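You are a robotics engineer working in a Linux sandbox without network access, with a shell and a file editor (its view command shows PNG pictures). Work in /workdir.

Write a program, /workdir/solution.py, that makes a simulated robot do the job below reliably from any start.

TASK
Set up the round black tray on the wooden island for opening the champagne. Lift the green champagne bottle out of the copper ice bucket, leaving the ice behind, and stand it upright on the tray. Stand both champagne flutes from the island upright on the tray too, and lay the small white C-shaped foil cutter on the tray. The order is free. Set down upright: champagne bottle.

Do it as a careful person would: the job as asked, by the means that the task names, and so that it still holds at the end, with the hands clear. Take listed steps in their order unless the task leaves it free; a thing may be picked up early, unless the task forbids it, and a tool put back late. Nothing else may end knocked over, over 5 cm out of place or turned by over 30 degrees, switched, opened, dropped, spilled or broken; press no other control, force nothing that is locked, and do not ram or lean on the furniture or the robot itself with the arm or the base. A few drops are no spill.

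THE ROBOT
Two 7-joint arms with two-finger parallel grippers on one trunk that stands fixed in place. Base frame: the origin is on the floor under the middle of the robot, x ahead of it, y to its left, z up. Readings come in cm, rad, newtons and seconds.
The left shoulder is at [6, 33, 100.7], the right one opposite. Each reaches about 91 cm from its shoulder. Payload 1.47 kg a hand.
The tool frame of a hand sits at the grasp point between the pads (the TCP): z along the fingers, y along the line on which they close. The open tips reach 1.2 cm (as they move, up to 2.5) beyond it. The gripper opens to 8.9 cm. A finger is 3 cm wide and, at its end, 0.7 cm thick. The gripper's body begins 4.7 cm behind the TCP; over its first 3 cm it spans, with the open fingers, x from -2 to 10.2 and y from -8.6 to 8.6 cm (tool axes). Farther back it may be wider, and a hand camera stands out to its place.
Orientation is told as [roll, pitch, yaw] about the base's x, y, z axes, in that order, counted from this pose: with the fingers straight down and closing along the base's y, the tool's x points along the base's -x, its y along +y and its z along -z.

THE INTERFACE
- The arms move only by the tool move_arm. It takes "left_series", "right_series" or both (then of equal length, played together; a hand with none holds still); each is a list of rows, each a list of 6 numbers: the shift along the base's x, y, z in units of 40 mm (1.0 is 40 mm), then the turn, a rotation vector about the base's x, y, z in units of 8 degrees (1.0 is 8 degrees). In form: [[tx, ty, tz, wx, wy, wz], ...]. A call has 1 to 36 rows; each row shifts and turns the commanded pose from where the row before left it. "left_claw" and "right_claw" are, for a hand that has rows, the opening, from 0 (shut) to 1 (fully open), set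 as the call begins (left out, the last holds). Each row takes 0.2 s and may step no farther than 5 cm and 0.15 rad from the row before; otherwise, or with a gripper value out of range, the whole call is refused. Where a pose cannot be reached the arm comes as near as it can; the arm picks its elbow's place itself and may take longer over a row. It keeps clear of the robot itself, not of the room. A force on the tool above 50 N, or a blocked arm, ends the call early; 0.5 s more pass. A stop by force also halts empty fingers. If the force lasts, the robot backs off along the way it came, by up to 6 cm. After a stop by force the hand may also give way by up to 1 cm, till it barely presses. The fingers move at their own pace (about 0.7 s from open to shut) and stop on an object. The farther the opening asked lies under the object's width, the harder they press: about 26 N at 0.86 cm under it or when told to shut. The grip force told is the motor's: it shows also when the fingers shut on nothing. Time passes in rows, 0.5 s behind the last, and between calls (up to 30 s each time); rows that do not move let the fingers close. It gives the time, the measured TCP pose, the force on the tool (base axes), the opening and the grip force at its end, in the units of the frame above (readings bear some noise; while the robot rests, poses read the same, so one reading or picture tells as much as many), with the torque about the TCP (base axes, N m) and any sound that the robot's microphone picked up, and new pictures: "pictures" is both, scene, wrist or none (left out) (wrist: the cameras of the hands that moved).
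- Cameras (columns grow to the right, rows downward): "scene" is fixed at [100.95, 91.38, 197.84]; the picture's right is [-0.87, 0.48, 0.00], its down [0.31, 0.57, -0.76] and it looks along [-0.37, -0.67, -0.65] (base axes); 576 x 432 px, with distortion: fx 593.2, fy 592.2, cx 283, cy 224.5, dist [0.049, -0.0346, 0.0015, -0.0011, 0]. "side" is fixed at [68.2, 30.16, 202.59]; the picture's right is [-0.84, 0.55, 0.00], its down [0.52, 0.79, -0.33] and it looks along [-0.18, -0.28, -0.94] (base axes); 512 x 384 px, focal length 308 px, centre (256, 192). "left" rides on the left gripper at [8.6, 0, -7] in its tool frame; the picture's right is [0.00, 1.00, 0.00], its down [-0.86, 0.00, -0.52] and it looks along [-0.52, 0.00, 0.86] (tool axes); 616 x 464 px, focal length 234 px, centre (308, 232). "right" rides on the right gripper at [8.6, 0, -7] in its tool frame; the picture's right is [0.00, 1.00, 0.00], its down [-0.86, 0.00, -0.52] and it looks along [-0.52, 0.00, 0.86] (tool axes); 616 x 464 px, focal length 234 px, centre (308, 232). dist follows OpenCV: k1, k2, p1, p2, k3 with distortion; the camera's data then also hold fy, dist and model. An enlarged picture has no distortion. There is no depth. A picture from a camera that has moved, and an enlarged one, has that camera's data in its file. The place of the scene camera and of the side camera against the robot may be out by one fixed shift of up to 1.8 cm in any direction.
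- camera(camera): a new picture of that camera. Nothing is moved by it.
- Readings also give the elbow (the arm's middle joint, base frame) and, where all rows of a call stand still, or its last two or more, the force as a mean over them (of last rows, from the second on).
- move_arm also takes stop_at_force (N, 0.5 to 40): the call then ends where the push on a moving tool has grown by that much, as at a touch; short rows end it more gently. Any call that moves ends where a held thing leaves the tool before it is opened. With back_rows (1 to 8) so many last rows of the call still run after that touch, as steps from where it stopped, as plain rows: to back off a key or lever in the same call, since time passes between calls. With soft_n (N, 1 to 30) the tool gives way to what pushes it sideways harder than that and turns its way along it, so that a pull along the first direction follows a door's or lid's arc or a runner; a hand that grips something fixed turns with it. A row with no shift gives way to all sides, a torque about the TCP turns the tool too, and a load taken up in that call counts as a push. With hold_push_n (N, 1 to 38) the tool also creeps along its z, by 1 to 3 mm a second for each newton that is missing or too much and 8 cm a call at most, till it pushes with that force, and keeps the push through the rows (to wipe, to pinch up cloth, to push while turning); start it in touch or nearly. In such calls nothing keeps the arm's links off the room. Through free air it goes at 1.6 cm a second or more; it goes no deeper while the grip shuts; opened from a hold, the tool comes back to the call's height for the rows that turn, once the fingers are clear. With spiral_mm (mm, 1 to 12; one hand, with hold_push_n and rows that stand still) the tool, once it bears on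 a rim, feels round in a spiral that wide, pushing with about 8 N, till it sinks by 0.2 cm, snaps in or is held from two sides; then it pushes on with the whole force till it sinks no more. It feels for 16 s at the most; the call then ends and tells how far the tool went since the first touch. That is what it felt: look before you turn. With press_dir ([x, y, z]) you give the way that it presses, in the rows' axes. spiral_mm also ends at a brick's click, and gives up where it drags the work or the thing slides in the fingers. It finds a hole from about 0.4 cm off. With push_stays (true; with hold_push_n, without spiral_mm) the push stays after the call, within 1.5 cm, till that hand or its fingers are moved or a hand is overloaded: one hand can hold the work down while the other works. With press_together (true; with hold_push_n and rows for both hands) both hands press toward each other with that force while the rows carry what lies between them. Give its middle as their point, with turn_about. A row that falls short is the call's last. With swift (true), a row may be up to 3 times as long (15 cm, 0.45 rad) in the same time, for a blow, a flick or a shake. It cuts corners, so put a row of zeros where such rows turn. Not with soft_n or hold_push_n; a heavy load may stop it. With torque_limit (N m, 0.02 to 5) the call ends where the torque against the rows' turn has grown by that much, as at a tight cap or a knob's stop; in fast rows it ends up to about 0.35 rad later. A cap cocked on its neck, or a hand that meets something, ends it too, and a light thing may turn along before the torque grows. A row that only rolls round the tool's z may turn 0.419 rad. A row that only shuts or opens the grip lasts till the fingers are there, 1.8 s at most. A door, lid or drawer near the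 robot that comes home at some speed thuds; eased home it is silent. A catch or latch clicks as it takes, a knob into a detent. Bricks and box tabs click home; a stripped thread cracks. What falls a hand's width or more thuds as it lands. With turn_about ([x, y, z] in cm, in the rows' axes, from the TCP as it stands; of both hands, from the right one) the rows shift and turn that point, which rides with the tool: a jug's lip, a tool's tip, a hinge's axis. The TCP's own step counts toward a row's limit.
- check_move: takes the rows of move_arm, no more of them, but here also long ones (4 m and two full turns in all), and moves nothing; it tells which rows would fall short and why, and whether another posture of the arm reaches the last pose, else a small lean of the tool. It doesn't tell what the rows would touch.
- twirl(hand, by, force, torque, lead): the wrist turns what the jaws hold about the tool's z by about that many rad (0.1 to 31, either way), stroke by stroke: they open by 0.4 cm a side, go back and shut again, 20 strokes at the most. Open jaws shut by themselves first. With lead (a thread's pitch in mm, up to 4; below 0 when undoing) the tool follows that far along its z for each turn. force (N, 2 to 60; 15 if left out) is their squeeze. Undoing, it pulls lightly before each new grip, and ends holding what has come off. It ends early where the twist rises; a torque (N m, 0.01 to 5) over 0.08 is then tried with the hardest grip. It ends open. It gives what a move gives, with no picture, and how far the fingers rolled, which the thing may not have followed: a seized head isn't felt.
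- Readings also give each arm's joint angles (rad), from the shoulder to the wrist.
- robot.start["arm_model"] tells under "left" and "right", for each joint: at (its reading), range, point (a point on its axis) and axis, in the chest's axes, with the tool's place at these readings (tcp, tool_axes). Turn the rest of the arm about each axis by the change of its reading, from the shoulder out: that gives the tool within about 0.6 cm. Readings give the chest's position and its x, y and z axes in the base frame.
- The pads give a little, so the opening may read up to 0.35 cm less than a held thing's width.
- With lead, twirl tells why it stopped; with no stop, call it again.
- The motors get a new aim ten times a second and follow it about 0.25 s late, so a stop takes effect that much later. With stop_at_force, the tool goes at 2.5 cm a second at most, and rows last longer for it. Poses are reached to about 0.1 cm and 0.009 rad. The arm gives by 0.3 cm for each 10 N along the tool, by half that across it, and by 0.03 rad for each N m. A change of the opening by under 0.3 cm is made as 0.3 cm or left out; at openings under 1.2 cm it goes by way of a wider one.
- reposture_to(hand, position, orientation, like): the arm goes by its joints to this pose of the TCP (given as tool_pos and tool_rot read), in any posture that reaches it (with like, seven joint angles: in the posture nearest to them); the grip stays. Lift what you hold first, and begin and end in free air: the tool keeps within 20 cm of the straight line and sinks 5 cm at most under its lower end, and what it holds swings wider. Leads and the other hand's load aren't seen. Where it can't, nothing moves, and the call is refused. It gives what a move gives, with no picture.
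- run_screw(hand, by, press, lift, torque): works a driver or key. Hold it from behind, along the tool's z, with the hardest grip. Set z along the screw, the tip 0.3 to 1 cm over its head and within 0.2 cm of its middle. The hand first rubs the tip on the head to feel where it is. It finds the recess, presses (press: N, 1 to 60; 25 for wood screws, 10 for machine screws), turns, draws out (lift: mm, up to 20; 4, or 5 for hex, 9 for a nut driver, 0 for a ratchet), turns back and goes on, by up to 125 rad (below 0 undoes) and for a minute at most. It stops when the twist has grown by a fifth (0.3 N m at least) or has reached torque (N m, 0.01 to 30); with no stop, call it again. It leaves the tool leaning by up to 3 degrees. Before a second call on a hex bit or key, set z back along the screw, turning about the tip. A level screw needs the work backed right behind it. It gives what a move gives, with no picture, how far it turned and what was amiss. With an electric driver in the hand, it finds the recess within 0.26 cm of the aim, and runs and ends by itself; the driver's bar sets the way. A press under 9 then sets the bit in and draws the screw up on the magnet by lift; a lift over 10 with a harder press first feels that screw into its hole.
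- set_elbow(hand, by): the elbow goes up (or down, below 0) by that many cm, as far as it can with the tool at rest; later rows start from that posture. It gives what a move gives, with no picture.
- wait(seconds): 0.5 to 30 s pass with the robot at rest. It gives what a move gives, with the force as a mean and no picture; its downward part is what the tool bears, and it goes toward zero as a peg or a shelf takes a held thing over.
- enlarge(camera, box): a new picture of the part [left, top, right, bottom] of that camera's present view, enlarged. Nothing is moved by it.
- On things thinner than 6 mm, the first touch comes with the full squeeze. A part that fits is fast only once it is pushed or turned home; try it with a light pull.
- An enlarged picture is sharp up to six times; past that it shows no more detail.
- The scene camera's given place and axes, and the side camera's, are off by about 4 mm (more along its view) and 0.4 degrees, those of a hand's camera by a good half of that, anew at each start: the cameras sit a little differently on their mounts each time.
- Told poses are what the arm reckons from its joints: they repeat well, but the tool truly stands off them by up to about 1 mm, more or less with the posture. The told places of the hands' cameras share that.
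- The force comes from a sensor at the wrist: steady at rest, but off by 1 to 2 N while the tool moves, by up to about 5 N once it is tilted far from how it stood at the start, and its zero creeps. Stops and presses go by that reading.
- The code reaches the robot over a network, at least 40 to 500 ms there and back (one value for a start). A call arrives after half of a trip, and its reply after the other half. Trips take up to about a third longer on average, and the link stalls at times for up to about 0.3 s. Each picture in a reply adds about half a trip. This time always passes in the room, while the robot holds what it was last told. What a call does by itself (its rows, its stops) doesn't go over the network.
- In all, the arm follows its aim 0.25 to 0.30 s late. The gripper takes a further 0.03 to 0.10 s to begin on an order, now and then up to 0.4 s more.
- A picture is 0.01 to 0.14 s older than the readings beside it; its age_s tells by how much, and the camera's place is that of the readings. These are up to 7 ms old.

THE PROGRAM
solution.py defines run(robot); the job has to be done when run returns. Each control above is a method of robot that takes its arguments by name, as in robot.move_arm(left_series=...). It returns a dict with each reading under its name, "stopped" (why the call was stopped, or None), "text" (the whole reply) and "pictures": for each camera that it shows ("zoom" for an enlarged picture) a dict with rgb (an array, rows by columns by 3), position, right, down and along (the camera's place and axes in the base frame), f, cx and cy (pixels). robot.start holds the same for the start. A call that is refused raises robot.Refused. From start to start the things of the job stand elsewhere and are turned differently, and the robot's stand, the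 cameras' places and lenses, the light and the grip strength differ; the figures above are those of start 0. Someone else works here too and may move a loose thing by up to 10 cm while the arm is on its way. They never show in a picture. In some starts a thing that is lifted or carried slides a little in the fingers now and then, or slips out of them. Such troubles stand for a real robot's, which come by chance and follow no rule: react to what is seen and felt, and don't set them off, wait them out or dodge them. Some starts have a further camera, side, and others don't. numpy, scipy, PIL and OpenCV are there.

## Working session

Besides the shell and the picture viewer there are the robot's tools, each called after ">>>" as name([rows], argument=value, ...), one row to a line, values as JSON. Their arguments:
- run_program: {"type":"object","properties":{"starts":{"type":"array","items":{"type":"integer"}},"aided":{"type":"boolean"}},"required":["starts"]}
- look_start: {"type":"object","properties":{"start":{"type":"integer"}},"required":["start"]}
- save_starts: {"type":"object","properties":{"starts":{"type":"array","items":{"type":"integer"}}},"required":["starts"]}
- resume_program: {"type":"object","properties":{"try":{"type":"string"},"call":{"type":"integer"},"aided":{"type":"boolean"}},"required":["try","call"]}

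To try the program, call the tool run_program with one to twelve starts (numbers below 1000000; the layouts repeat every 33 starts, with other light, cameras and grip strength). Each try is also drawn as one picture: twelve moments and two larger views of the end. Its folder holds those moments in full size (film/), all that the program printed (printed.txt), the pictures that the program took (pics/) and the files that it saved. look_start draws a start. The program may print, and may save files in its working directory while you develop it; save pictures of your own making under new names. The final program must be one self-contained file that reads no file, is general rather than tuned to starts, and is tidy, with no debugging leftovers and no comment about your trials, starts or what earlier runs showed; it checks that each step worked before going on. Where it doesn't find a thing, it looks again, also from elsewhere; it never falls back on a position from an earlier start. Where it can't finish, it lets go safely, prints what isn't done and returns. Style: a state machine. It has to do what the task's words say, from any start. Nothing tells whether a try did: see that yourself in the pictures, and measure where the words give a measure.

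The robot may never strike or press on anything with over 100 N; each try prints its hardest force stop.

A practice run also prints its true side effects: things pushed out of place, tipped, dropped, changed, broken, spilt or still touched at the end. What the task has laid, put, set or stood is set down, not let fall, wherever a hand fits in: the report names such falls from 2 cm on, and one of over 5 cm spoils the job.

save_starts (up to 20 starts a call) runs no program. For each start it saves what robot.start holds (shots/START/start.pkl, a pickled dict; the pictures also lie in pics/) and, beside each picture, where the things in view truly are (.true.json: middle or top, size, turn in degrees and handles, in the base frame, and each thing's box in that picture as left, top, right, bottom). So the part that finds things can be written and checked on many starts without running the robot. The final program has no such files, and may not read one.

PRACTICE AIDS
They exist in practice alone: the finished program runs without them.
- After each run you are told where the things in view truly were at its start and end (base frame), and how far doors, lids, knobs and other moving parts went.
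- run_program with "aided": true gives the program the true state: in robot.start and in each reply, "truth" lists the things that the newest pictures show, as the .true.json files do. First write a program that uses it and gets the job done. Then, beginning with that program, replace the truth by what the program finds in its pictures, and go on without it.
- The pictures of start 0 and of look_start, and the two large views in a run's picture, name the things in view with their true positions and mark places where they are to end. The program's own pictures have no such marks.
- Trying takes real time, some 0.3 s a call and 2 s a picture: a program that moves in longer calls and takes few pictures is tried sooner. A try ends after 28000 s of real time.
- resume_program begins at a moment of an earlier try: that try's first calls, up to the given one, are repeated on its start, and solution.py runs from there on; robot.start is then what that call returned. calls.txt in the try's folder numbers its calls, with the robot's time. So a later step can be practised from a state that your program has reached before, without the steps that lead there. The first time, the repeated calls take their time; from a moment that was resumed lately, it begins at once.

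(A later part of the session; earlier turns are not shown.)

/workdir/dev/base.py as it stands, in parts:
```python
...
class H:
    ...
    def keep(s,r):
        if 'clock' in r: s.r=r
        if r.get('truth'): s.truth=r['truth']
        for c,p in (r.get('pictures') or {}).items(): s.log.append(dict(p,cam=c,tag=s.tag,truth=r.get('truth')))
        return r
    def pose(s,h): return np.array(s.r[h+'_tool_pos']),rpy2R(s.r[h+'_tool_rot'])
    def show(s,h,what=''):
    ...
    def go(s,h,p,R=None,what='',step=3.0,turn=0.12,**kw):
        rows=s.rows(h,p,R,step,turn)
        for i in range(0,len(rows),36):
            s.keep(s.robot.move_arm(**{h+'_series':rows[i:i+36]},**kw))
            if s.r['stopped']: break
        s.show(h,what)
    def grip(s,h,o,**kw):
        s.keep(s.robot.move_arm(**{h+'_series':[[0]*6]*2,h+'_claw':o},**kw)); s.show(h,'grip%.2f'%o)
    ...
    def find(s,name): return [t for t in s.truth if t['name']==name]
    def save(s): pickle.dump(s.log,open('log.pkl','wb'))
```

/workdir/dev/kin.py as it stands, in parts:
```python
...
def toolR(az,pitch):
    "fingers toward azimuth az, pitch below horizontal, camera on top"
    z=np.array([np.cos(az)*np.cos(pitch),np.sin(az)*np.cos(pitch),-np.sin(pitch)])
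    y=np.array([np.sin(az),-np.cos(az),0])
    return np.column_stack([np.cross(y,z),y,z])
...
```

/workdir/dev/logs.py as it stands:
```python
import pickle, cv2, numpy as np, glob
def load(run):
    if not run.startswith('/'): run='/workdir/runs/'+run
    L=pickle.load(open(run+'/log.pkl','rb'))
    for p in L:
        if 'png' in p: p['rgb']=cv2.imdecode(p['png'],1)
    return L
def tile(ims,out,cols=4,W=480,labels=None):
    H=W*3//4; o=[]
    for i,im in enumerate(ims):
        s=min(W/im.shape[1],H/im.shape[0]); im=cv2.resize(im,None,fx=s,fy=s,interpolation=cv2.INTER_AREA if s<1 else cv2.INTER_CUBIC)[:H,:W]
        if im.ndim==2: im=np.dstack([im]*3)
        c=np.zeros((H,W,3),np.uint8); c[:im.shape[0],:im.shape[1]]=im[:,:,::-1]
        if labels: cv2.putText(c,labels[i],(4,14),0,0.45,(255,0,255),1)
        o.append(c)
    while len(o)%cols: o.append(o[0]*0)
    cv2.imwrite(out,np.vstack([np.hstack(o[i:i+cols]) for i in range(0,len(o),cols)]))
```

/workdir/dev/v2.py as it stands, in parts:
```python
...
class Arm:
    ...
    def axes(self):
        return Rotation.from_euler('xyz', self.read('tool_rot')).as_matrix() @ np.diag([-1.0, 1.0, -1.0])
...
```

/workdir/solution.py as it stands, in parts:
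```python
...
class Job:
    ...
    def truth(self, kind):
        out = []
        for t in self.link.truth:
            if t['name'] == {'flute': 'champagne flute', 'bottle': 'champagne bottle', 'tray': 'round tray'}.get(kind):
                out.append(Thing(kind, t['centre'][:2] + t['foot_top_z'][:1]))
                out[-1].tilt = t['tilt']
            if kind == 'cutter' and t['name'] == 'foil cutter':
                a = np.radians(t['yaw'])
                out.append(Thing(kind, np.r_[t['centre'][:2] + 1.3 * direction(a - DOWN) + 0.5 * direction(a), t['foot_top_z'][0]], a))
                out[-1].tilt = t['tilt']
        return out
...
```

View /tmp/v/a.png

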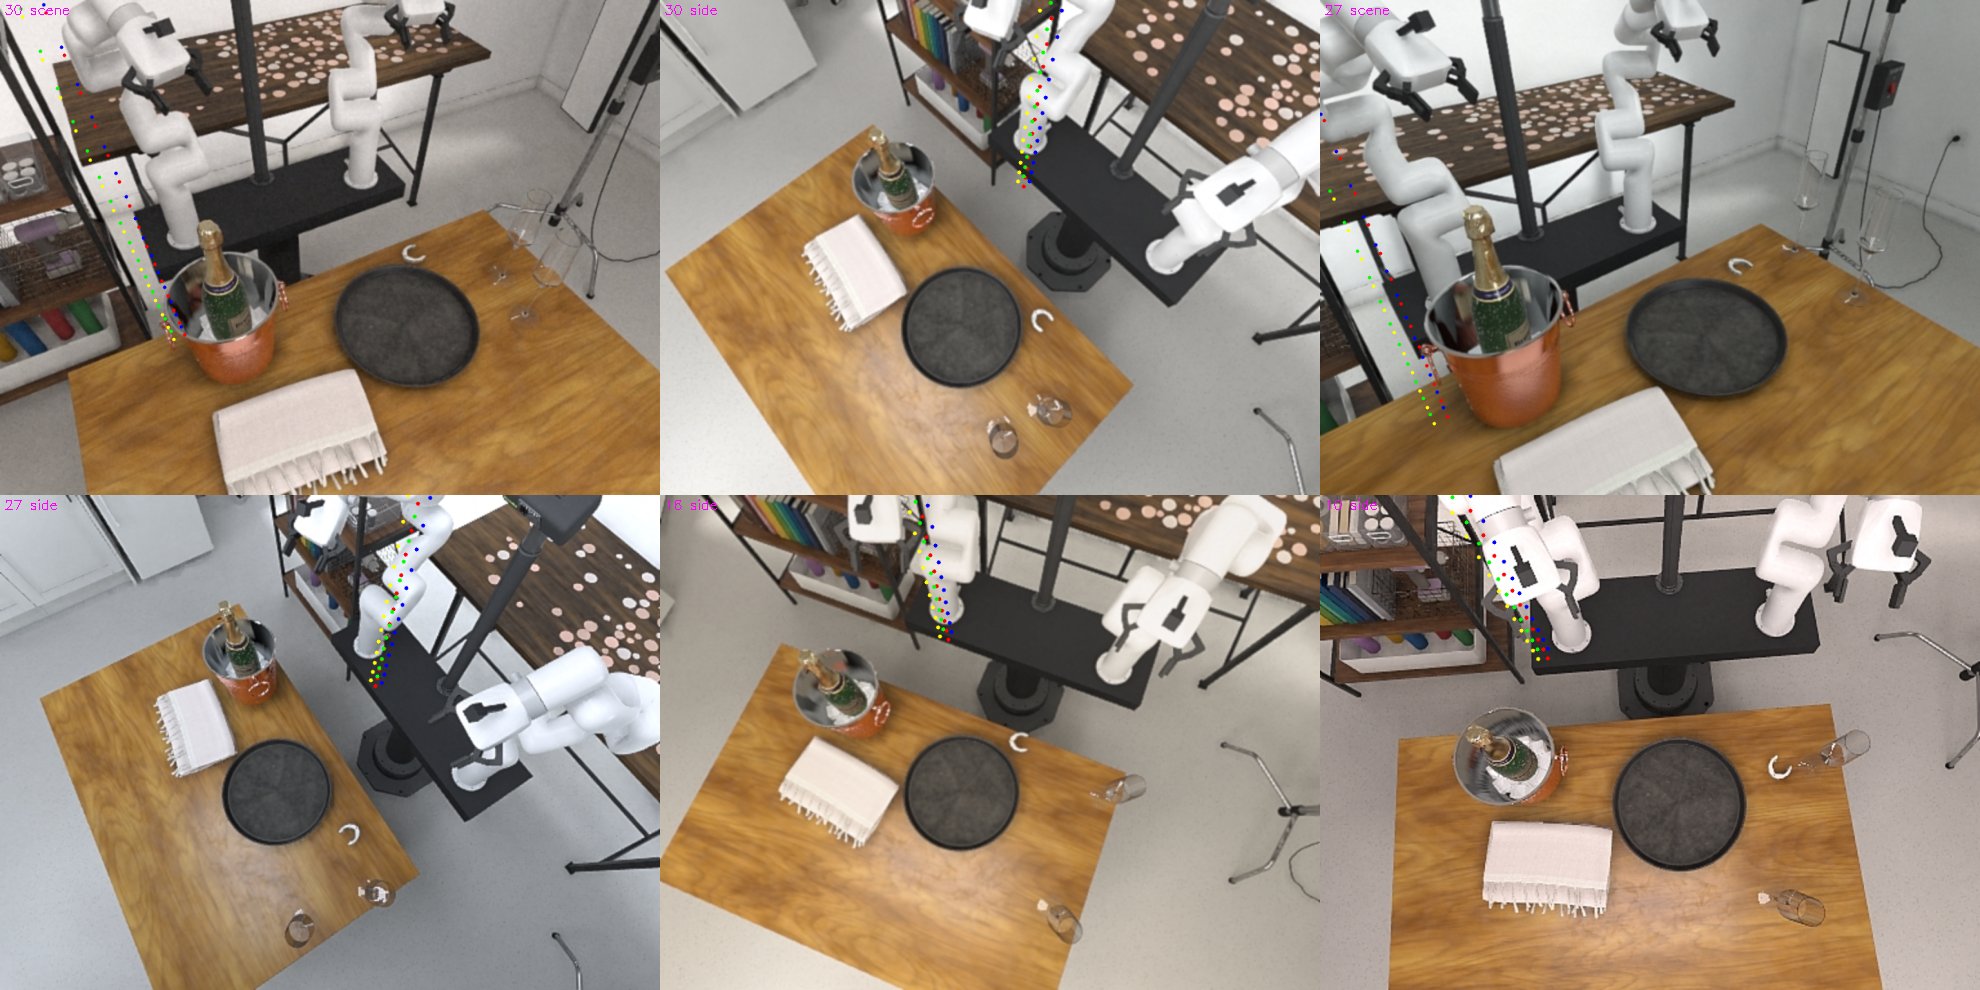

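```bash
cd /workdir; cat > /tmp/shelf2.py <<'E'
import sys; sys.path.insert(0,'/workdir/dev')
from logs import *; from base import *
def bp(p,u,v,z):
    d=np.array(p['along'])+(u-p['cx'])/p['f']*np.array(p['right'])+(v-p['cy'])/p['f']*np.array(p['down'])
    return p['position']+d*(z-p['position'][2])/d[2]
for s,tray,uv in ((30,(74,5),(258.3,143.5)),(10,(64,-5),(156.7,145.8)),(27,(69,5),(348/660*512,182/495*384))):
    p=[p for p in load('009_start%d'%s) if p['cam']=='side'][0]
    P=bp(p,*uv,0); print(s,P,P[:2]-tray)
st=pickle.load(open('/workdir/shots/0/start.pkl','rb')); A=Arm(st,'right')
for s,tray,q,hit in ((16,(69,0),[0.79,-1.1,-0.45,2.49,-1.45,0.8,1.1],1),(16,(69,0),[0.8,-0.92,-0.68,2.41,-1.71,0.54,1.26],1),(27,(69,5),[0.68,-0.88,-0.08,2.24,-0.97,1.07,1.],1),(27,(69,5),[0.6,-0.87,-0.2,2.35,-1.07,0.78,1.01],1),(30,(74,5),[0.53,-0.72,-0.45,1.72,0.47,1.5,-0.89],1),(2,(69,0),[0.65,-1.07,-0.58,2.54,-1.61,0.49,1.14],0),(2,(69,0),[0.85,-0.77,-0.82,2.31,-1.91,0.39,1.43],0),(30,(74,5),[0.09,-0.92,-0.05,1.99,0.24,1.15,-0.3],0)):
    P,R,ax,pt=A.fk(q); print(s,hit,'elbow',pt[3],'axis',ax[3],'rel',pt[3][:2]-tray, 'j5pt',pt[4])
print(A.pt, A.ax, A.rng)
E
python3 /tmp/shelf2.py; grep -h "leant" runs/009_start{16,27,30}/debug.txt | head -3 | cut -c150-700;  grep -l "leant" runs/00[89]*/*.txt
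```

```text
30 [  1.44 -58.1   -0.  ] [-72.56 -63.1 ]
10 [ -9.32 -68.05   0.  ] [-73.32 -63.05]
27 [ -5.02 -59.66   0.  ] [-74.02 -64.66]
16 1 elbow [ -9.24 -51.64 118.18] axis [-0.5   0.77  0.39] rel [-78.24 -51.64] j5pt [ 20.96 -37.81 129.58]
16 1 elbow [ -6.15 -50.26 121.68] axis [-0.29  0.82  0.5 ] rel [-75.15 -50.26] j5pt [ 27.44 -41.54 127.1 ]
27 1 elbow [ -8.7  -45.44 123.38] axis [-0.59  0.81  0.06] rel [-77.7  -50.44] j5pt [ 17.63 -27.41 138.05]
27 1 elbow [ -9.15 -44.64 123.5 ] axis [-0.45  0.88  0.15] rel [-78.15 -49.64] j5pt [ 21.45 -30.89 133.88]
30 1 elbow [ -6.44 -42.95 125.82] axis [-0.17  0.94  0.29] rel [-80.44 -47.95] j5pt [ 20.25 -44.97 148.55]
2 0 elbow [-11.04 -49.58 118.6 ] axis [-0.3   0.83  0.48] rel [-80.04 -49.58] j5pt [ 22.41 -41.9  126.06]
2 0 elbow [ -2.88 -48.93 124.21] axis [-0.17  0.84  0.51] rel [-71.88 -48.93] j5pt [ 31.73 -43.36 126.25]
30 0 elbow [-14.02 -35.08 122.6 ] axis [-0.06  1.    0.04] rel [-88.02 -40.08] j5pt [ 12.32 -34.44 145.81]
[[  6.   -33.01 100.68]
 [  6.   -33.01 100.68]
 [  2.16 -36.83 129.47]
 [  6.33 -33.79 130.43]
 [ 31.28 -15.99 147.57]
 [ 31.28 -15.99 147.57]
 [ 37.43 -11.52 137.87]] [[ 0.    0.    1.  ]
 [-0.71  0.71  0.  ]
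 [-0.13 -0.13  0.98]
 [-0.59  0.8   0.03]
 [ 0.78  0.56  0.28]
 [-0.59  0.81  0.  ]
 [ 0.    0.   -1.  ]] [[-3.05  3.05]
 [-2.02  2.06]
 [-3.05  3.05]
 [-0.05  3.16]
 [-3.05  3.05]
 [-1.66  3.11]
 [-3.05  3.05]]
8   1.1 ] ['the right forearm leant on something, up to 34 N', 'stops so far: 1', 'stopped in row 11 (right hand): the arm was blocked; the commanded pose is now the measured one']
 1.26] ['the right forearm leant on something, up to 34 N', 'stops so far: 2', 'stopped in row 7 (right hand): the arm was blocked (forearm on something outside); the commanded pose is now the measured one']
7  1.  ] ['the right forearm leant on something, up to 49 N', 'stops so far: 1', 'stopped in row 7 (right hand): the arm was blocked (forearm on something outside); the commanded pose is now the measured one']
runs/009_start13/debug.txt
runs/009_start16/debug.txt
runs/009_start2/debug.txt
runs/009_start27/debug.txt
runs/009_start30/debug.txt
```

```bash
cd /workdir; cat > dev/exp1.py <<'E'
import sys; sys.path.insert(0,'/workdir/dev')
from base import *
def run(robot):
    h=H(robot); show=h.show; h.show=lambda *a:None
    P,Q=h.pose('right'); az=np.arctan2(Q[1,2],Q[0,2])
    def bottle():
        h.keep(robot.camera(camera='right')); return h.find('champagne bottle')[0]
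    b=bottle(); c=np.array(b['centre']); z0=b['foot_top_z'][0]
    R=toolR(az,0.05)
    for z in (26,25,24,23,22,21.2):
        h.go('right',np.r_[c[:2],z0+z]-0.3*R[:,2],R,step=1.5)
        h.grip('right',0.0); print(z,h.r['right_finger_gap'],h.r['right_gripper_force'],h.r['right_ft_force'],end=' | ')
        h.go('right',h.pose('right')[0]+[0,0,0.8],R,step=0.3); b=bottle()
        print('lift .8: rose %.1f'%(b['foot_top_z'][0]-z0),h.r['right_finger_gap'],h.r['right_ft_force'])
        h.go('right',np.r_[c[:2],z0+z]-0.3*R[:,2],R,step=0.3)
        h.grip('right',0.8)
        b=bottle(); c=np.array(b['centre'])
E
cp dev/exp1.py solution.py; head -16 runs/008_start23/calls.txt | tail -6
```

```text
11 16.1 s camera
12 18.2 s move_arm
13 18.3 s camera
14 20.2 s move_arm
15 20.3 s camera
16 24.6 s move_arm
```

>>> resume_program(try="008_start23", call=13, aided=true)

```text
start 23: the program ran to its end; ended at 64 s after 43 calls; force stops 0; side effects: none; picture: runs/010_start23/film.png
truly, at the start (base frame, cm): champagne bottle middle [37.1, -49.0, 112.0], turned 90.0 degrees; round tray middle [49.0, -10.0, 89.2], turned 90.0 degrees; foil cutter middle [27.4, -2.4, 88.6], turned 79.0 degrees; champagne flute middle [32.7, 17.8, 102.3], turned -158.0 degrees; champagne flute middle [75.2, 14.4, 102.3], turned 67.0 degrees; right bucket ring handle middle [38.1, -37.2, 103.3], turned to 0.1 degrees (shut 0.0, open 150.0); foil hood middle [37.6, -48.9, 127.3], turned 90.0 degrees; foil cutter jaw middle [30.3, -3.4, 88.6], turned to -0.0 degrees (shut 0.0, open 22.0); ice cube middle [32.9, -45.1, 94.8], turned -168.0 degrees; copper ice bucket middle [37.2, -49.3, 99.3], turned 86.0 degrees; ice cube middle [31.0, -49.1, 93.6], turned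 99.0 degrees
truly, at the end (base frame, cm): champagne bottle middle [37.5, -49.7, 112.0], turned 83.0 degrees; round tray middle [49.0, -10.0, 89.2], turned 90.0 degrees; foil cutter middle [27.4, -2.4, 88.6], turned 79.0 degrees; champagne flute middle [32.7, 17.8, 102.3], turned -158.0 degrees; champagne flute middle [75.2, 14.4, 102.3], turned 67.0 degrees; foil hood middle [38.1, -49.6, 127.3], turned 83.0 degrees; right bucket ring handle middle [38.1, -37.2, 103.3], turned to 0.1 degrees (shut 0.0, open 150.0); copper ice bucket middle [37.2, -49.3, 99.3], turned 86.0 degrees; ice cube middle [32.9, -45.1, 94.8], turned -168.0 degrees; ice cube middle [37.5, -55.7, 94.8], turned 122.0 degrees; ice cube middle [41.0, -54.5, 93.7], turned -56.0 degrees; ice cube middle [31.0, -49.1, 93.6], turned 99.0 degrees; fringed hand towel middle [61.2, -44.3, 89.3], its own corners [[71.3, -60.5, 88.2], [70.8, -60.6, 88.6], [69.9, -59.7, 89.4], [70.0, -59.8, 89.8]], 15% lying open
truly, parts that move: right bucket ring handle turns from 0 (shut) to 150 (open) degrees: 0.1 at the start, 0.1 to 0.1 on the way, 0.1 at the end; foil cutter jaw turns from 0 (shut) to 22 (open) degrees: -0 at the start, -0 to -0 on the way, -0 at the end
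26 3.47 19.8 [0.1, -0.4, 0.4] | lift .8: rose 0.0 3.32 [0.9, -0.7, -9.8]
25 3.53 20.1 [0.8, -0.5, 0.7] | lift .8: rose 0.0 3.47 [0.7, -0.6, -11.1]
24 3.63 19.9 [1.2, 0.6, 0.5] | lift .8: rose 0.0 3.6 [0.7, -0.4, -11.2]
23 3.81 19.6 [0.6, 0.0, 0.4] | lift .8: rose 0.0 3.75 [0.5, -0.6, -11.0]
22 4.25 20.0 [0.5, -0.5, 0.3] | lift .8: rose 0.0 3.84 [0.2, -0.3, -6.0]
21.2 5.24 20.2 [1.3, -0.3, 0.4] | lift .8: rose 0.0 4.84 [1.2, -0.4, -4.7]
```

```bash
cd /workdir; cat > dev/exp2.py <<'E'
import sys; sys.path.insert(0,'/workdir/dev')
from base import *
def run(robot):
    h=H(robot); h.show=lambda *a:None
    P,Q=h.pose('right'); az=np.arctan2(Q[1,2],Q[0,2])
    def bottle():
        h.keep(robot.camera(camera='right')); return h.find('champagne bottle')[0]
    def say(w,look=True):
        r=h.r; ex=[l[:40] for l in r['text'].split('\n') if l.startswith(('heard','stopped'))]
        s=f"{w} t={r['clock']} z={r['right_tool_pos'][2]} gap={r['right_finger_gap']} g={r['right_gripper_force']} F={r['right_ft_force']} {ex or ''}"
        h.tag=w
        if look:
            b=bottle(); s+=' h=%.2f tilt=%d'%(r['right_tool_pos'][2]-b['centre'][2]+15,b['tilt'])
        print(s)
    b=bottle(); c=np.array(b['centre']); z0=b['foot_top_z'][0]
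    R=toolR(az,0.0); P=np.r_[c[:2],z0+25.8]-0.0*R[:,2]
    h.go('right',P,R,step=1.5)
    h.grip('right',0); say('shut',False); g=h.r['right_finger_gap']
    h.grip('right',(g+0.3)/8.9); say('loose',False)
    h.go('right',P+[0,0,1.5],R,step=0.15,stop_at_force=3); say('hood')
    h.grip('right',0); say('shut',False)
    for k in range(6):
        h.go('right',h.pose('right')[0]+[0,0,1.0 if k<4 else 5.0],R,step=0.5); say('lift')
    h.go('right',np.r_[P[:2],z0+28.5],R,step=1.5); say('lower')
    h.go('right',np.r_[P[:2],z0+25],R,step=0.3,stop_at_force=8); say('touch')
    h.go('right',h.pose('right')[0]-[0,0,0.4],R,step=0.3); say('press',False)
    h.grip('right',(h.r['right_finger_gap']+0.5)/8.9); say('loose',False)
    h.go('right',h.pose('right')[0]-[0,0,0.8],R,step=0.3); say('sink')
    h.grip('right',1); say('open')
    h.save()
E
cp dev/exp2.py solution.py
```

```text
(no output)
```

>>> resume_program(try="009_start7", call=14, aided=true)

```text
start 7: the program ran to its end; ended at 58 s after 29 calls; force stops 0; side effects: none; picture: runs/011_start7/film.png
truly, at the start (base frame, cm): champagne bottle middle [52.1, -39.0, 112.0], turned 90.0 degrees; round tray middle [64.0, 0.0, 89.2], turned 90.0 degrees; foil cutter middle [42.9, 29.6, 88.6], turned -84.0 degrees; champagne flute middle [57.4, 25.8, 102.3], turned 113.0 degrees; champagne flute middle [77.2, 31.5, 102.3], turned 141.0 degrees; right bucket ring handle middle [53.1, -27.2, 103.3], turned to 0.1 degrees (shut 0.0, open 150.0); foil hood middle [52.6, -38.9, 127.3], turned 90.0 degrees; foil cutter jaw middle [39.9, 29.7, 88.5], turned to -0.0 degrees (shut 0.0, open 22.0)
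truly, at the end (base frame, cm): champagne bottle middle [52.1, -39.0, 112.0], turned 90.0 degrees; round tray middle [64.0, 0.0, 89.2], turned 90.0 degrees; foil cutter middle [42.9, 29.6, 88.6], turned -84.0 degrees; champagne flute middle [57.4, 25.8, 102.3], turned 113.0 degrees; champagne flute middle [77.2, 31.5, 102.3], turned 141.0 degrees; foil hood middle [52.6, -38.8, 127.3], turned 90.0 degrees; right bucket ring handle middle [53.1, -27.2, 103.3], turned to 0.1 degrees (shut 0.0, open 150.0); copper ice bucket middle [52.2, -39.3, 99.3], turned 86.0 degrees; ice cube middle [46.0, -39.1, 93.6], turned 99.0 degrees; ice cube middle [56.0, -44.5, 93.7], turned -56.0 degrees; fringed hand towel middle [76.2, -34.3, 89.3], its own corners [[86.3, -50.5, 88.2], [85.8, -50.5, 88.6], [84.9, -49.7, 89.4], [85.0, -49.8, 89.8]], 15% lying open
truly, parts that move: right bucket ring handle turns from 0 (shut) to 150 (open) degrees: 0.1 at the start, 0.1 to 0.1 on the way, 0.1 at the end; foil cutter jaw turns from 0 (shut) to 22 (open) degrees: -0 at the start, -0 to -0 on the way, -0 at the end
shut t=23.8 z=122.85 gap=3.41 g=28.2 F=[-2.4, 0.4, -0.3] 
loose t=24.8 z=122.85 gap=3.67 g=0.1 F=[-2.0, 0.4, -0.3] 
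hood t=27.7 z=123.63 gap=3.67 g=0.2 F=[-2.6, 0.5, -2.0] ['stopped in row 11 (right hand): the forc'] h=26.63 tilt=0
shut t=29.3 z=123.63 gap=3.29 g=28.2 F=[-2.8, 0.1, -0.3] 
lift t=30.7 z=124.29 gap=3.29 g=27.6 F=[-2.5, 0.8, -13.9]  h=26.49 tilt=0
lift t=32.9 z=125.66 gap=3.29 g=27.6 F=[-1.3, 0.5, -13.1]  h=26.66 tilt=0
lift t=34.3 z=126.63 gap=3.29 g=27.8 F=[-1.8, 0.8, -12.8]  h=26.63 tilt=1
lift t=35.7 z=127.6 gap=3.29 g=28.0 F=[-1.8, 0.6, -13.3]  h=26.70 tilt=0
lift t=39.5 z=132.6 gap=3.29 g=28.3 F=[-1.9, 0.4, -13.2]  h=26.70 tilt=0
lift t=43.2 z=137.68 gap=3.29 g=28.2 F=[-1.5, 0.6, -13.1]  h=26.68 tilt=0
lower t=46.6 z=125.52 gap=3.29 g=27.8 F=[-2.2, 0.5, -13.1]  h=26.72 tilt=0
touch t=50.0 z=123.68 gap=3.29 g=27.6 F=[-1.5, 0.6, -8.6] ['stopped in row 13 (right hand): the forc'] h=26.68 tilt=0
press t=51.6 z=123.67 gap=3.29 g=27.7 F=[-1.6, 1.7, 1.0] 
loose t=53.7 z=123.66 gap=3.77 g=0.0 F=[-1.5, -0.1, -2.7] 
sink t=55.9 z=122.39 gap=3.77 g=0.0 F=[-2.2, 0.5, -0.1]  h=25.39 tilt=0
open t=57.5 z=122.37 gap=8.83 g=0.0 F=[-2.0, 0.4, -0.4]  h=25.37 tilt=0
```

```bash
cd /workdir; for f in runs/008_start11/printed.txt runs/009_start3/debug.txt runs/009_start31/debug.txt runs/009_start30/debug.txt; do echo == $f; grep "flute grip\|flute lift\|flute carry" $f | grep -v ^LOST | sed 's/ q=\[[^]]*\]//; s/ T=\[[^]]*\]//; s/p=\[[^,]*,[^,]*,/z=/;s/hardest press.*//' | cut -c1-190; done; grep -h "g=" runs/00[89]*/{debug,printed}.txt 2>/dev/null | grep "lift\|carry" | awk '{for(i=1;i<=NF;i++) if($i ~ /^g=/){v=substr($i,3)+0; if(v<17) print $1,$2,$3,$(i-1),$i}}'
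```

```text
== runs/008_start11/printed.txt
  [flute grip] t=57.6 l z= 113.37] F=[0.4, 0.0, -0.2] gap=5.68 g=28.2 
  [flute lift] t=59.6 l z= 117.67] F=[-0.2, 0.0, 0.0] gap=5.4 g=1.6 
  INHAND flute lift [ 0.24 -0.48 -4.67] tilt 1
  [flute grip] t=70.0 l z= 113.32] F=[0.2, 0.0, -0.1] gap=5.6 g=28.3 
  [flute lift] t=71.9 l z= 117.69] F=[-0.2, 0.0, -2.0] gap=5.6 g=28.3 
  INHAND flute lift [ 0.35 -0.13 -0.39] tilt 1
  [flute carry] t=77.8 l z= 117.68] F=[-0.5, 0.0, -1.9] gap=5.56 g=27.8 
  INHAND flute carry [ 0.16 -0.35 -0.58] tilt 0
  [flute grip] t=125.5 l z= 113.28] F=[0.2, -0.3, -0.1] gap=5.64 g=28.0 
  [flute lift] t=127.5 l z= 117.58] F=[0.1, -0.5, -1.5] gap=5.64 g=27.7 
  INHAND flute lift [ 0.54 -0.05 -0.28] tilt 0
  [flute carry] t=132.0 l z= 117.62] F=[0.7, -0.1, -1.8] gap=5.53 g=27.8 
  INHAND flute carry [ 0.46 -0.33 -1.12] tilt 0
== runs/009_start3/debug.txt
  [flute grip] t=58.6 l z= 113.28] F=[0.2, -0.2, 0.0] gap=5.58 g=28.2 
  [flute lift] t=60.9 l z= 117.45] F=[0.0, 0.0, -2.1] gap=5.38 g=25.8 
  INHAND flute lift [ 0.36 -0.15 -2.75] tilt 0
  [flute carry] t=66.0 l z= 117.55] F=[-0.2, -0.2, -2.3] gap=5.34 g=25.3 
  INHAND flute carry [-2.28  3.51 -2.45] tilt 23
  [flute grip] t=113.4 l z= 113.09] F=[-0.4, 0.0, 0.0] gap=5.66 g=27.5 
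  [flute lift] t=115.6 l z= 117.36] F=[-0.1, -0.2, -1.7] gap=5.66 g=28.2 
  INHAND flute lift [ 0.48  0.05 -0.16] tilt 1
  [flute carry] t=125.3 l z= 117.43] F=[-0.2, -0.1, -1.9] gap=5.62 g=28.1 
  [flute carry] t=129.7 l z= 117.4] F=[-0.7, 0.9, -2.6] gap=5.62 g=27.7 
  INHAND flute carry [-0.06  0.03 -0.3 ] tilt 3
  [flute grip] t=153.6 l z= 113.73] F=[0.3, 0.1, -0.7] gap=5.69 g=27.6 
  [flute lift] t=155.8 l z= 117.86] F=[-0.3, 0.2, -2.3] gap=5.38 g=27.2 
  INHAND flute lift [ 0.62 -0.22 -4.06] tilt 0
  [flute grip] t=167.9 l z= 113.46] F=[0.2, 0.3, -0.9] gap=5.66 g=27.6 
  [flute lift] t=170.1 l z= 117.83] F=[-0.4, 0.4, -2.3] gap=5.66 g=28.1 
  INHAND flute lift [ 0.45 -0.36 -0.13] tilt 1
  [flute carry] t=179.1 l z= 117.82] F=[-0.3, 0.5, -2.3] gap=5.66 g=28.0 
  [flute carry] t=184.6 l z= 117.8] F=[-0.4, 0.5, -2.4] gap=5.58 g=28.4 
  INHAND flute carry [ 0.44 -0.21 -0.3 ] tilt 1
== runs/009_start31/debug.txt
  [flute grip] t=56.8 l z= 113.24] F=[2.6, 1.2, 2.7] gap=5.71 g=27.8 
  [flute lift] t=58.5 l z= 117.43] F=[2.9, 0.9, 1.2] gap=5.57 g=27.9 
  INHAND flute lift [ 0.56  0.   -2.33] tilt 0
  [flute carry] t=62.7 l z= 117.5] F=[1.5, 0.8, 0.3] gap=5.39 g=26.4 
  INHAND flute carry [-2.76  3.21 -2.3 ] tilt 22
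  [flute grip] t=102.9 l z= 113.06] F=[3.4, 1.5, 3.4] gap=5.68 g=28.4 
  [flute lift] t=104.8 l z= 117.39] F=[3.5, 1.3, 1.5] gap=5.31 g=22.7 
  INHAND flute lift [ 0.56  0.2  -4.29] tilt 1
  [flute grip] t=115.3 l z= 113.07] F=[3.8, 1.7, 3.3] gap=5.68 g=28.1 
  [flute lift] t=117.0 l z= 117.34] F=[4.0, 1.4, 1.7] gap=5.68 g=27.6 
  INHAND flute lift [ 0.43  0.3  -0.14] tilt 0
  [flute carry] t=125.4 l z= 117.37] F=[2.9, 1.7, 1.8] gap=5.63 g=28.2 
  [flute carry] t=128.5 l z= 117.4] F=[1.5, 1.0, 0.4] gap=5.63 g=27.5 
  INHAND flute carry [ 0.22 -0.21 -0.3 ] tilt 1
  [flute grip] t=152.9 l z= 113.45] F=[1.3, 0.7, 1.8] gap=5.51 g=27.7 
  [flute lift] t=154.6 l z= 117.85] F=[1.3, 0.6, 0.2] gap=5.31 g=24.7 
  INHAND flute lift [ 0.35 -0.45 -2.95] tilt 0
  [flute carry] t=162.8 l z= 117.86] F=[1.6, 0.8, 0.4] gap=5.31 g=23.1 
  [flute carry] t=165.5 l z= 117.77] F=[2.5, 1.1, 1.3] gap=5.31 g=23.9 
  INHAND flute carry [-0.75  1.04 -3.37] tilt 6
== runs/009_start30/debug.txt
  [flute grip] t=98.6 l z= 113.29] F=[-0.4, -0.5, 0.1] gap=5.57 g=27.7 ['
  [flute lift] t=100.5 l z= 117.47] F=[-0.1, -0.5, -1.5] gap=5.57 g=27.8 ['
  INHAND flute lift [ 0.5   0.03 -0.27] tilt 0
  [flute carry] t=105.3 l z= 117.43] F=[-0.1, -0.7, -1.6] gap=5.52 g=27.1 ['
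  INHAND flute carry [ 0.53  0.   -0.83] tilt 1
  [flute grip] t=120.5 l z= 113.31] F=[-0.5, -0.2, 0.1] gap=5.71 g=28.0 ['
  [flute lift] t=122.4 l z= 117.57] F=[-0.2, -0.4, -1.3] gap=5.69 g=27.7 ['
  INHAND flute lift [ 0.31  0.03 -0.67] tilt 1
  [flute carry] t=126.0 l z= 117.55] F=[-0.3, -0.3, -1.4] gap=5.69 g=27.9 ['
  INHAND flute carry [ 0.27 -0.06 -0.55] tilt 0
[bottle carry] t=35.9 gap=3.37 g=0.4
[bottle lift] t=28.9 gap=2.27 g=0.0
[bottle lift] t=26.7 gap=2.28 g=0.0
[bottle lift] t=26.8 gap=2.28 g=0.0
[bottle lift] t=27.7 gap=2.28 g=0.1
[bottle lift] t=45.6 gap=2.23 g=0.1
[bottle lift] t=55.8 gap=2.28 g=0.0
[bottle lift] t=49.4 gap=2.28 g=0.0
[flute lift] t=59.6 gap=5.4 g=1.6
```

```bash
cd /workdir; grep "cutter\|table" runs/009_start5/debug.txt | head -14 | sed 's/ q=\[[^]]*\]//; s/ T=\[[^]]*\]//;s/hardest press.*//' | cut -c1-170;  python3 -c "
import sys; sys.path.insert(0,'dev')
from logs import *
ims=[];lab=[]
L=load('009_start5')
for i,p in enumerate(L):
    if p['tag'].startswith('cutter') and p['cam']=='left' and len(ims)<4:
        ims.append(p['rgb']); lab.append(f\"5 {i} {p['tag']}\"); print(i,p['tag'],p['now']['clock'],[(t['centre'],t['yaw']) for t in p['truth'] if t['name']=='foil cutter'])
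for s,n in ((3,8),(31,4),(10,4)):
    L=load('009_start%d'%s)
    sel=[(i,p) for i,p in enumerate(L) if p['tag'].startswith('flute') and p['cam']=='left' and 'lost' not in p['tag']]
    sel=sel[:5]+sel[-3:] if n==8 else sel[:4] if s==31 else sel[-7:-3]
    ims+=[p['rgb'] for i,p in sel]; lab+=[f\"{s} {i} {p['tag']}\" for i,p in sel]
tile(ims,'/tmp/v/a.png',4,480,lab)
"
```

```text
  plan cutter [48.9  10.4  90.7  -1.57  1.57] cost 2.1 room 10.1 stretch 43.5
  plan cutter [48.9  10.4  90.7  -1.57  1.57] cost 2.1 room 10.1 stretch 43.5
  [cutter standoff] t=67.1 l p=[48.91, 10.33, 97.62] F=[-0.2, 0.5, 0.0] gap=8.88 g=0.0 
  [cutter around] t=69.7 l p=[48.85, 10.41, 97.66] F=[-0.3, 0.3, 0.0] gap=3.2 g=0.0 
  [cutter around] t=71.6 l p=[48.92, 10.39, 93.17] F=[-0.1, 0.0, 0.4] gap=3.2 g=0.0 
  [cutter around] t=74.9 l p=[48.97, 10.35, 91.53] F=[0.0, -0.2, 0.4] gap=3.2 g=0.1 ["stopped in row 10 (left hand): the force on the tool changed by as much as was asked
  table touch at 0.8299999999999983
  [cutter around] t=76.4 l p=[48.93, 10.35, 91.76] F=[0.1, 0.0, 0.0] gap=3.2 g=0.1 
MOVED cutter around cutter [51.1  9.8 88. ] [54.18 12.46 88.  ] tilt 0
  [cutter around] t=78.8 l p=[48.87, 10.38, 97.74] F=[-0.1, -0.1, -0.2] gap=3.2 g=0.0 
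  plan cutter [53.34 14.58 90.7   0.65  1.57] cost 2.1 room 6.2 stretch 45.6
  plan cutter [53.34 14.58 90.7   0.65  1.57] cost 2.1 room 6.2 stretch 45.6
  [cutter standoff] t=83.9 l p=[53.51, 14.65, 97.74] F=[0.1, 0.0, 0.2] gap=3.2 g=0.1 
  [cutter around] t=86.3 l p=[53.28, 14.49, 93.11] F=[-0.1, 0.2, 0.4] gap=3.2 g=0.0 
19 cutter standoff 67.1 [([49.8, 9.3, 88.6], 90.0)]
20 cutter around 71.6 [([52.9, 13.2, 88.6], 37.0)]
21 cutter around 76.4 [([53.0, 13.2, 88.6], 37.0)]
22 cutter standoff 83.9 [([53.0, 13.2, 88.6], 37.0)]
```

View /tmp/v/a.png

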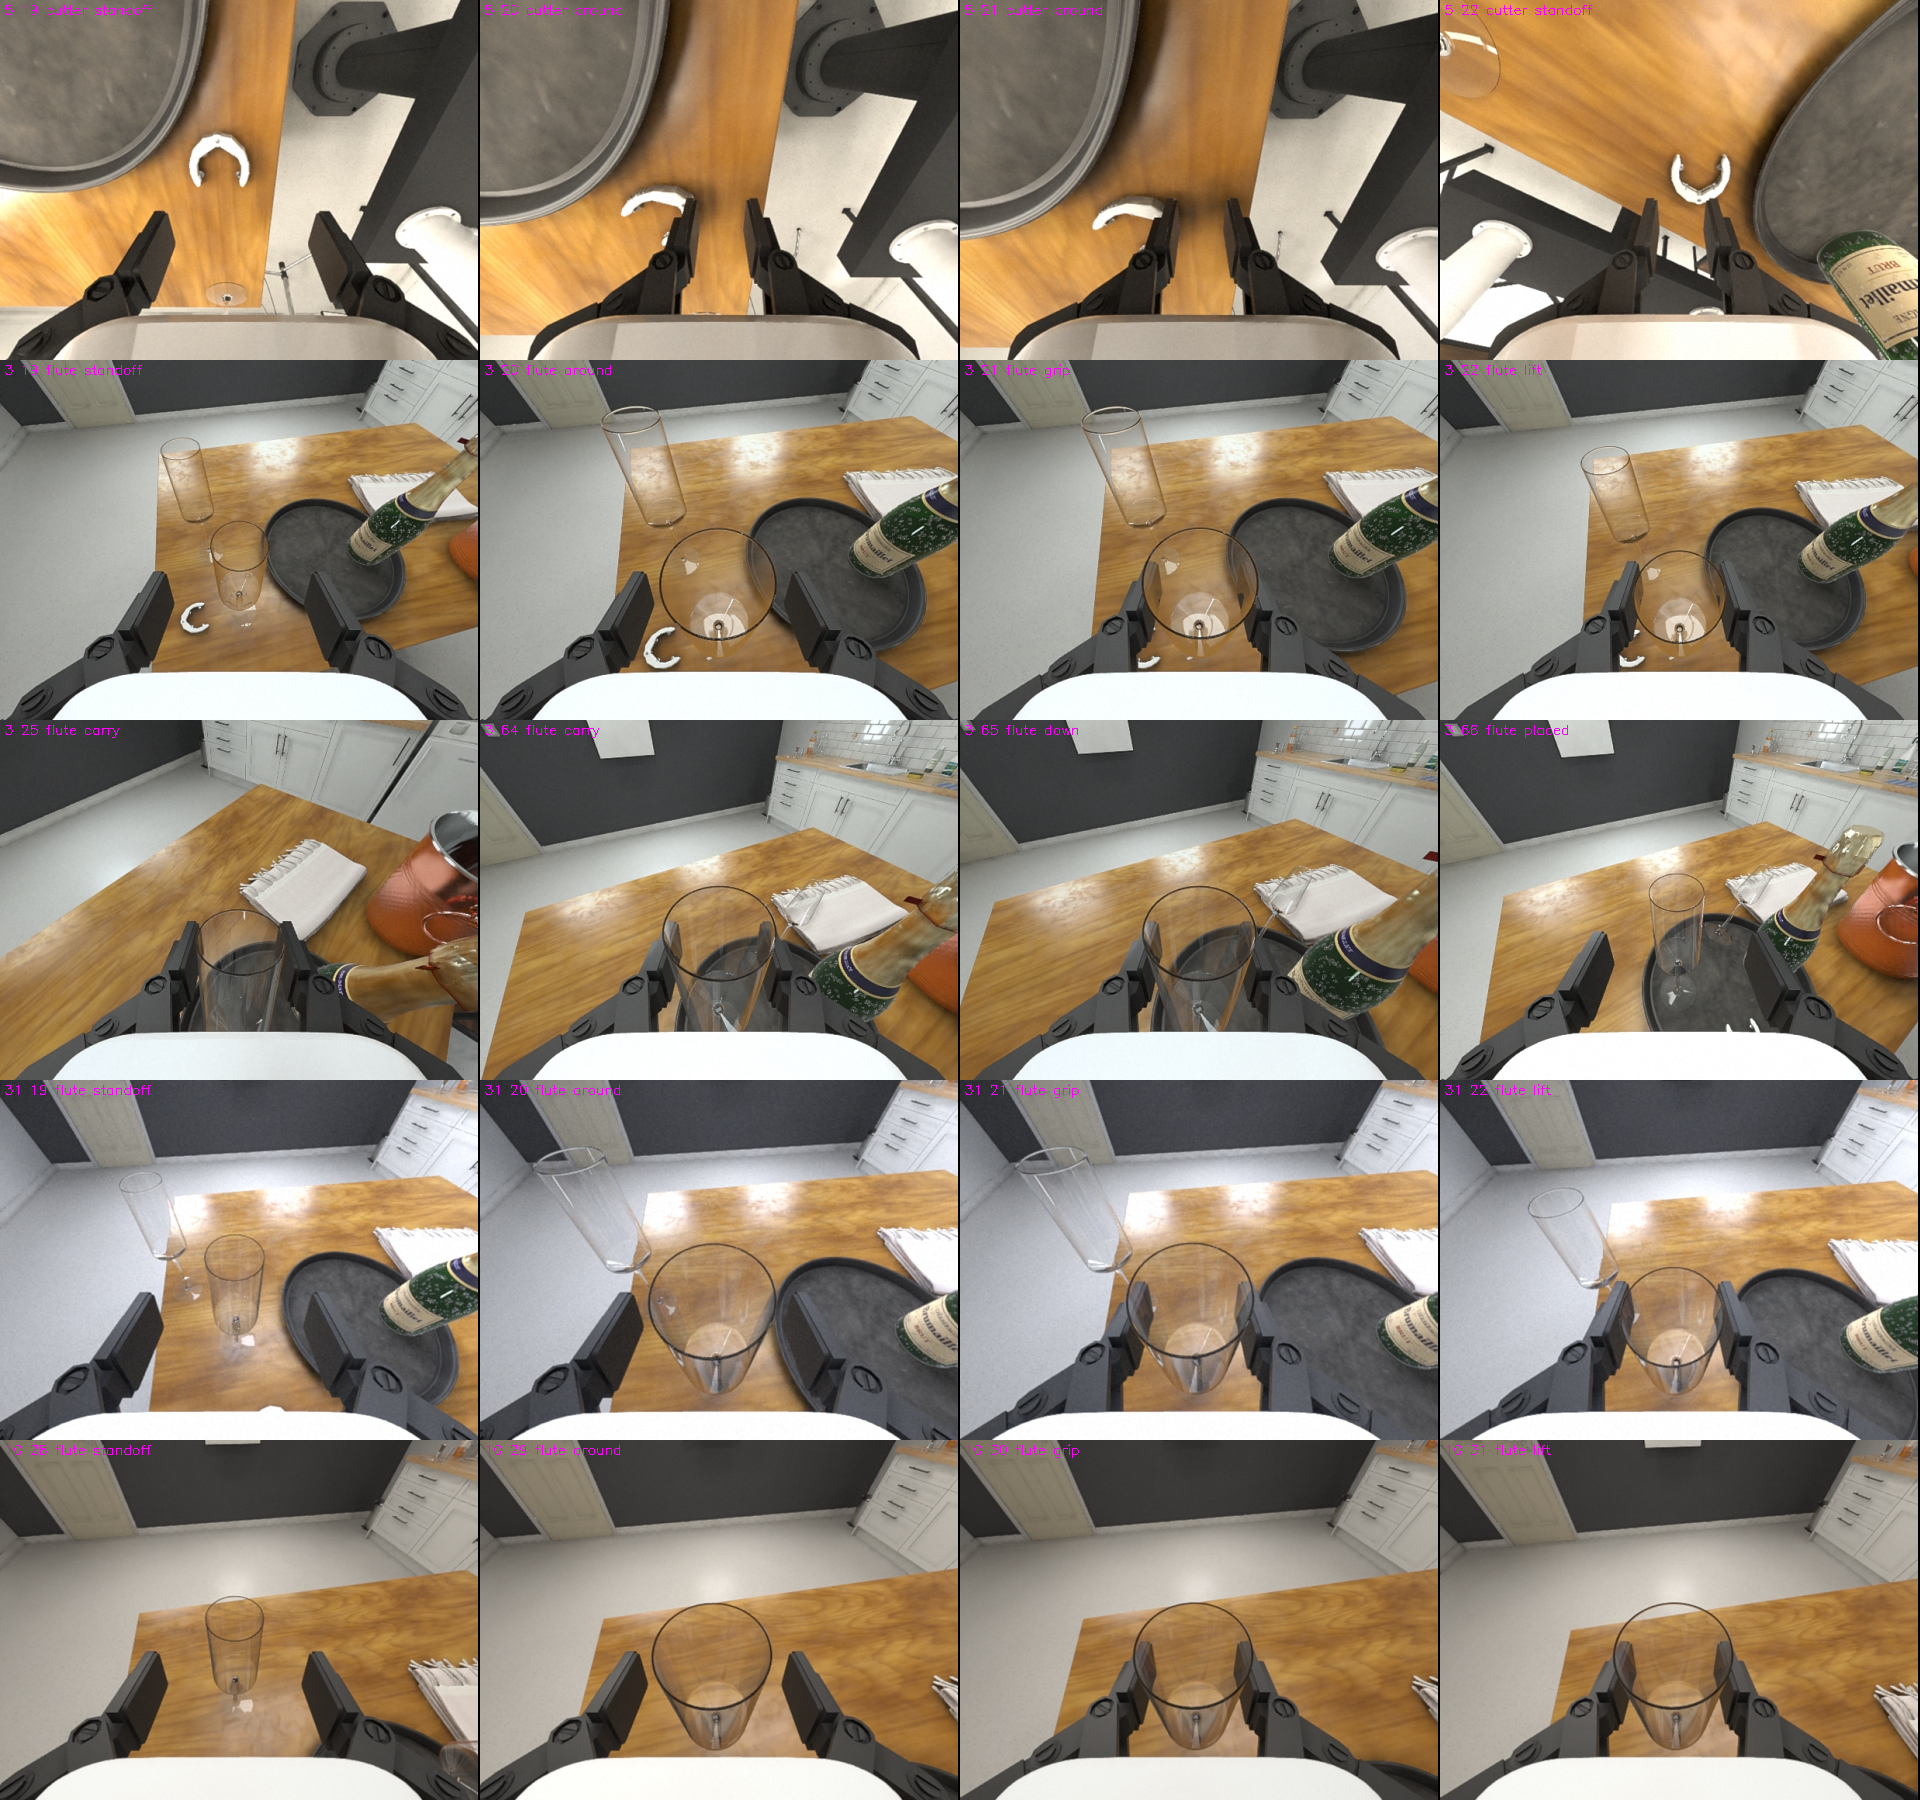

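```bash
cd /workdir; cat > dev/see0.py <<'E'
import cv2
import numpy as np
from scipy.spatial.transform import Rotation

def unit(v):
    return v / np.maximum(np.linalg.norm(v, axis=-1, keepdims=True), 1e-9)

def blurred(image, sigma):
    return cv2.GaussianBlur(image, (0, 0), sigma)

class View:
    def __init__(self, picture, hand=None):
        self.position = np.array(picture['position'], np.float32)
        lens = np.array([[picture['f'], 0, picture['cx']], [0, picture.get('fy', picture['f']), picture['cy']], [0, 0, 1.0]])
        self.matrix = (lens @ [picture['right'], picture['down'], picture['along']]).astype(np.float32)
        self.focal = picture['f']
        rgb = np.ascontiguousarray(picture['rgb'])
        if picture.get('dist') is not None:
            rgb = cv2.undistort(rgb, lens, np.array(picture['dist'], float))
        self.tone = np.log(rgb.astype(np.float32) + 25)
        self.free = np.zeros(rgb.shape[:2], np.float32)
        self.free[3:-3, 3:-3] = 1
        self.on_hand = hand is not None
        self.slack = 0.5 if self.on_hand else 2.5
        if hand is not None:
            self.hide_gripper(*hand)
        self.fields = {}

    def hide_gripper(self, tcp, axes, gap):
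        tip = 2.6 - 1.3 * (gap / 8.9) ** 2
        pad = [(x, gap / 2 + y, tip + z) for x in (-1.6, 1.6) for y, z in ((-0.1, 0), (0.9, 0), (-0.1, -4.5), (1.9, -4.5))]
        link = [(x, y, z) for x in (-2.0, 2.0) for y, z in ((gap / 2, tip - 4), (gap / 2 + 2.2, tip - 4), (gap / 2 + 4.6, tip - 7), (1.0, -5.5), (5.5, -6.0))]
        body = [(x, y, -5.9) for x in (-3.9, 3.9) for y in (-5.0, 5.0)]
        for part in (pad, link, body):
            for side in (1, -1):
                pixels = self.project(tcp + (np.array(part) * [1, side, 1]) @ axes.T)[0]
                cv2.fillConvexPoly(self.free, cv2.convexHull(pixels.astype(np.int32)), 0)
        self.free = cv2.erode(self.free, np.ones((7, 7)))

    def project(self, points):
        rays = (np.asarray(points, np.float32) - self.position) @ self.matrix.T
        depth = np.maximum(rays[..., 2], 0.01)
        return np.clip(rays[..., :2] / depth[..., None], -9999, 9999), depth

    def sample(self, image, pixels):
        return cv2.remap(image, np.ascontiguousarray(pixels), None, cv2.INTER_LINEAR)

    def edges(self, blur):
        if blur not in self.fields:
            smooth = blurred(self.tone, 0.7)
            gx, gy = cv2.Sobel(smooth, -1, 1, 0, scale=0.125), cv2.Sobel(smooth, -1, 0, 1, scale=0.125)
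            tensor = blurred(np.stack([(gx * gx - gy * gy).sum(2), (2 * gx * gy).sum(2), (gx * gx + gy * gy).sum(2)], -1), 0.8)
            floor = FLOOR * np.median(tensor[..., 2]) + EPS + LOCAL * blurred(tensor[..., 2], 4.0)
            self.fields[blur] = blurred(tensor[..., :2] / (tensor[..., 2] + floor)[..., None], blur)
        return self.fields[blur]
FLOOR, EPS, LOCAL = 2.0, 1e-4, 0.3

def responses(view, places, marks, blur):
    """marks: rows of height, radius, slope, angle (nan: silhouette), side"""
    height, radius, slope, angle, side = marks.T.astype(np.float32)
    places = np.asarray(places, np.float32)
    offset = view.position - places
    distance = np.maximum(np.hypot(offset[:, :1], offset[:, 1:2]), 1e-3)
    ex, ey = offset[:, :1] / distance, offset[:, 1:2] / distance
    grazing = (radius + slope * (offset[:, 2:] - height)) / distance
    ring = np.isfinite(angle)
    cos = np.where(ring, np.cos(np.nan_to_num(angle)), np.clip(grazing, -1, 1))
    sin = side * np.sqrt(1 - cos * cos)
    rx, ry = cos * ex - sin * ey, cos * ey + sin * ex
    points = places[:, None] + np.stack([radius * rx, radius * ry, height + 0 * rx], -1)
    tangents = np.stack([np.where(ring, -ry, slope * rx), np.where(ring, rx, slope * ry), ~ring + 0 * rx], -1) @ view.matrix.T
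    pixels, depth = view.project(points)
    tx, ty = (tangents[..., :2] - pixels * tangents[..., 2:]).transpose(2, 0, 1)
    field = view.sample(view.edges(blur), pixels)
    agreement = -(field[..., 0] * (tx * tx - ty * ty) + field[..., 1] * 2 * tx * ty) / (tx * tx + ty * ty + 1e-9)
    seen = np.where(depth < 12, (depth > 3) & (field[..., 0] != 0), view.sample(view.free, pixels)) * (ring | (np.abs(grazing) < 1))
    return agreement, seen, pixels

def mk(p):
    hand = None
    if p['cam'] in ('left', 'right'):
        n = p['now']; h = p['cam']
        hand = (np.array(n[h + '_tool_pos']), Rotation.from_euler('xyz', n[h + '_tool_rot']).as_matrix() @ np.diag([-1., 1, -1]), n[h + '_finger_gap'])
    return View(p, hand)
E
cat > /tmp/t1.py <<'E'
import sys; sys.path.insert(0,'/workdir/dev')
from logs import *; from see0 import *
ims=[]
for s,ii in ((5,(20,22,4)),(3,(22,13,19)),(31,(5,22))):
    L=load('009_start%d'%s)
    for i in ii:
        v=mk(L[i]); im=L[i]['rgb'].copy(); e=cv2.Canny((v.free*255).astype(np.uint8),10,20); im[e>0]=(255,0,0); ims.append(im)
tile(ims,'/tmp/v/a.png',4,480)
E
python3 /tmp/t1.py
```

```text
(no output)
```

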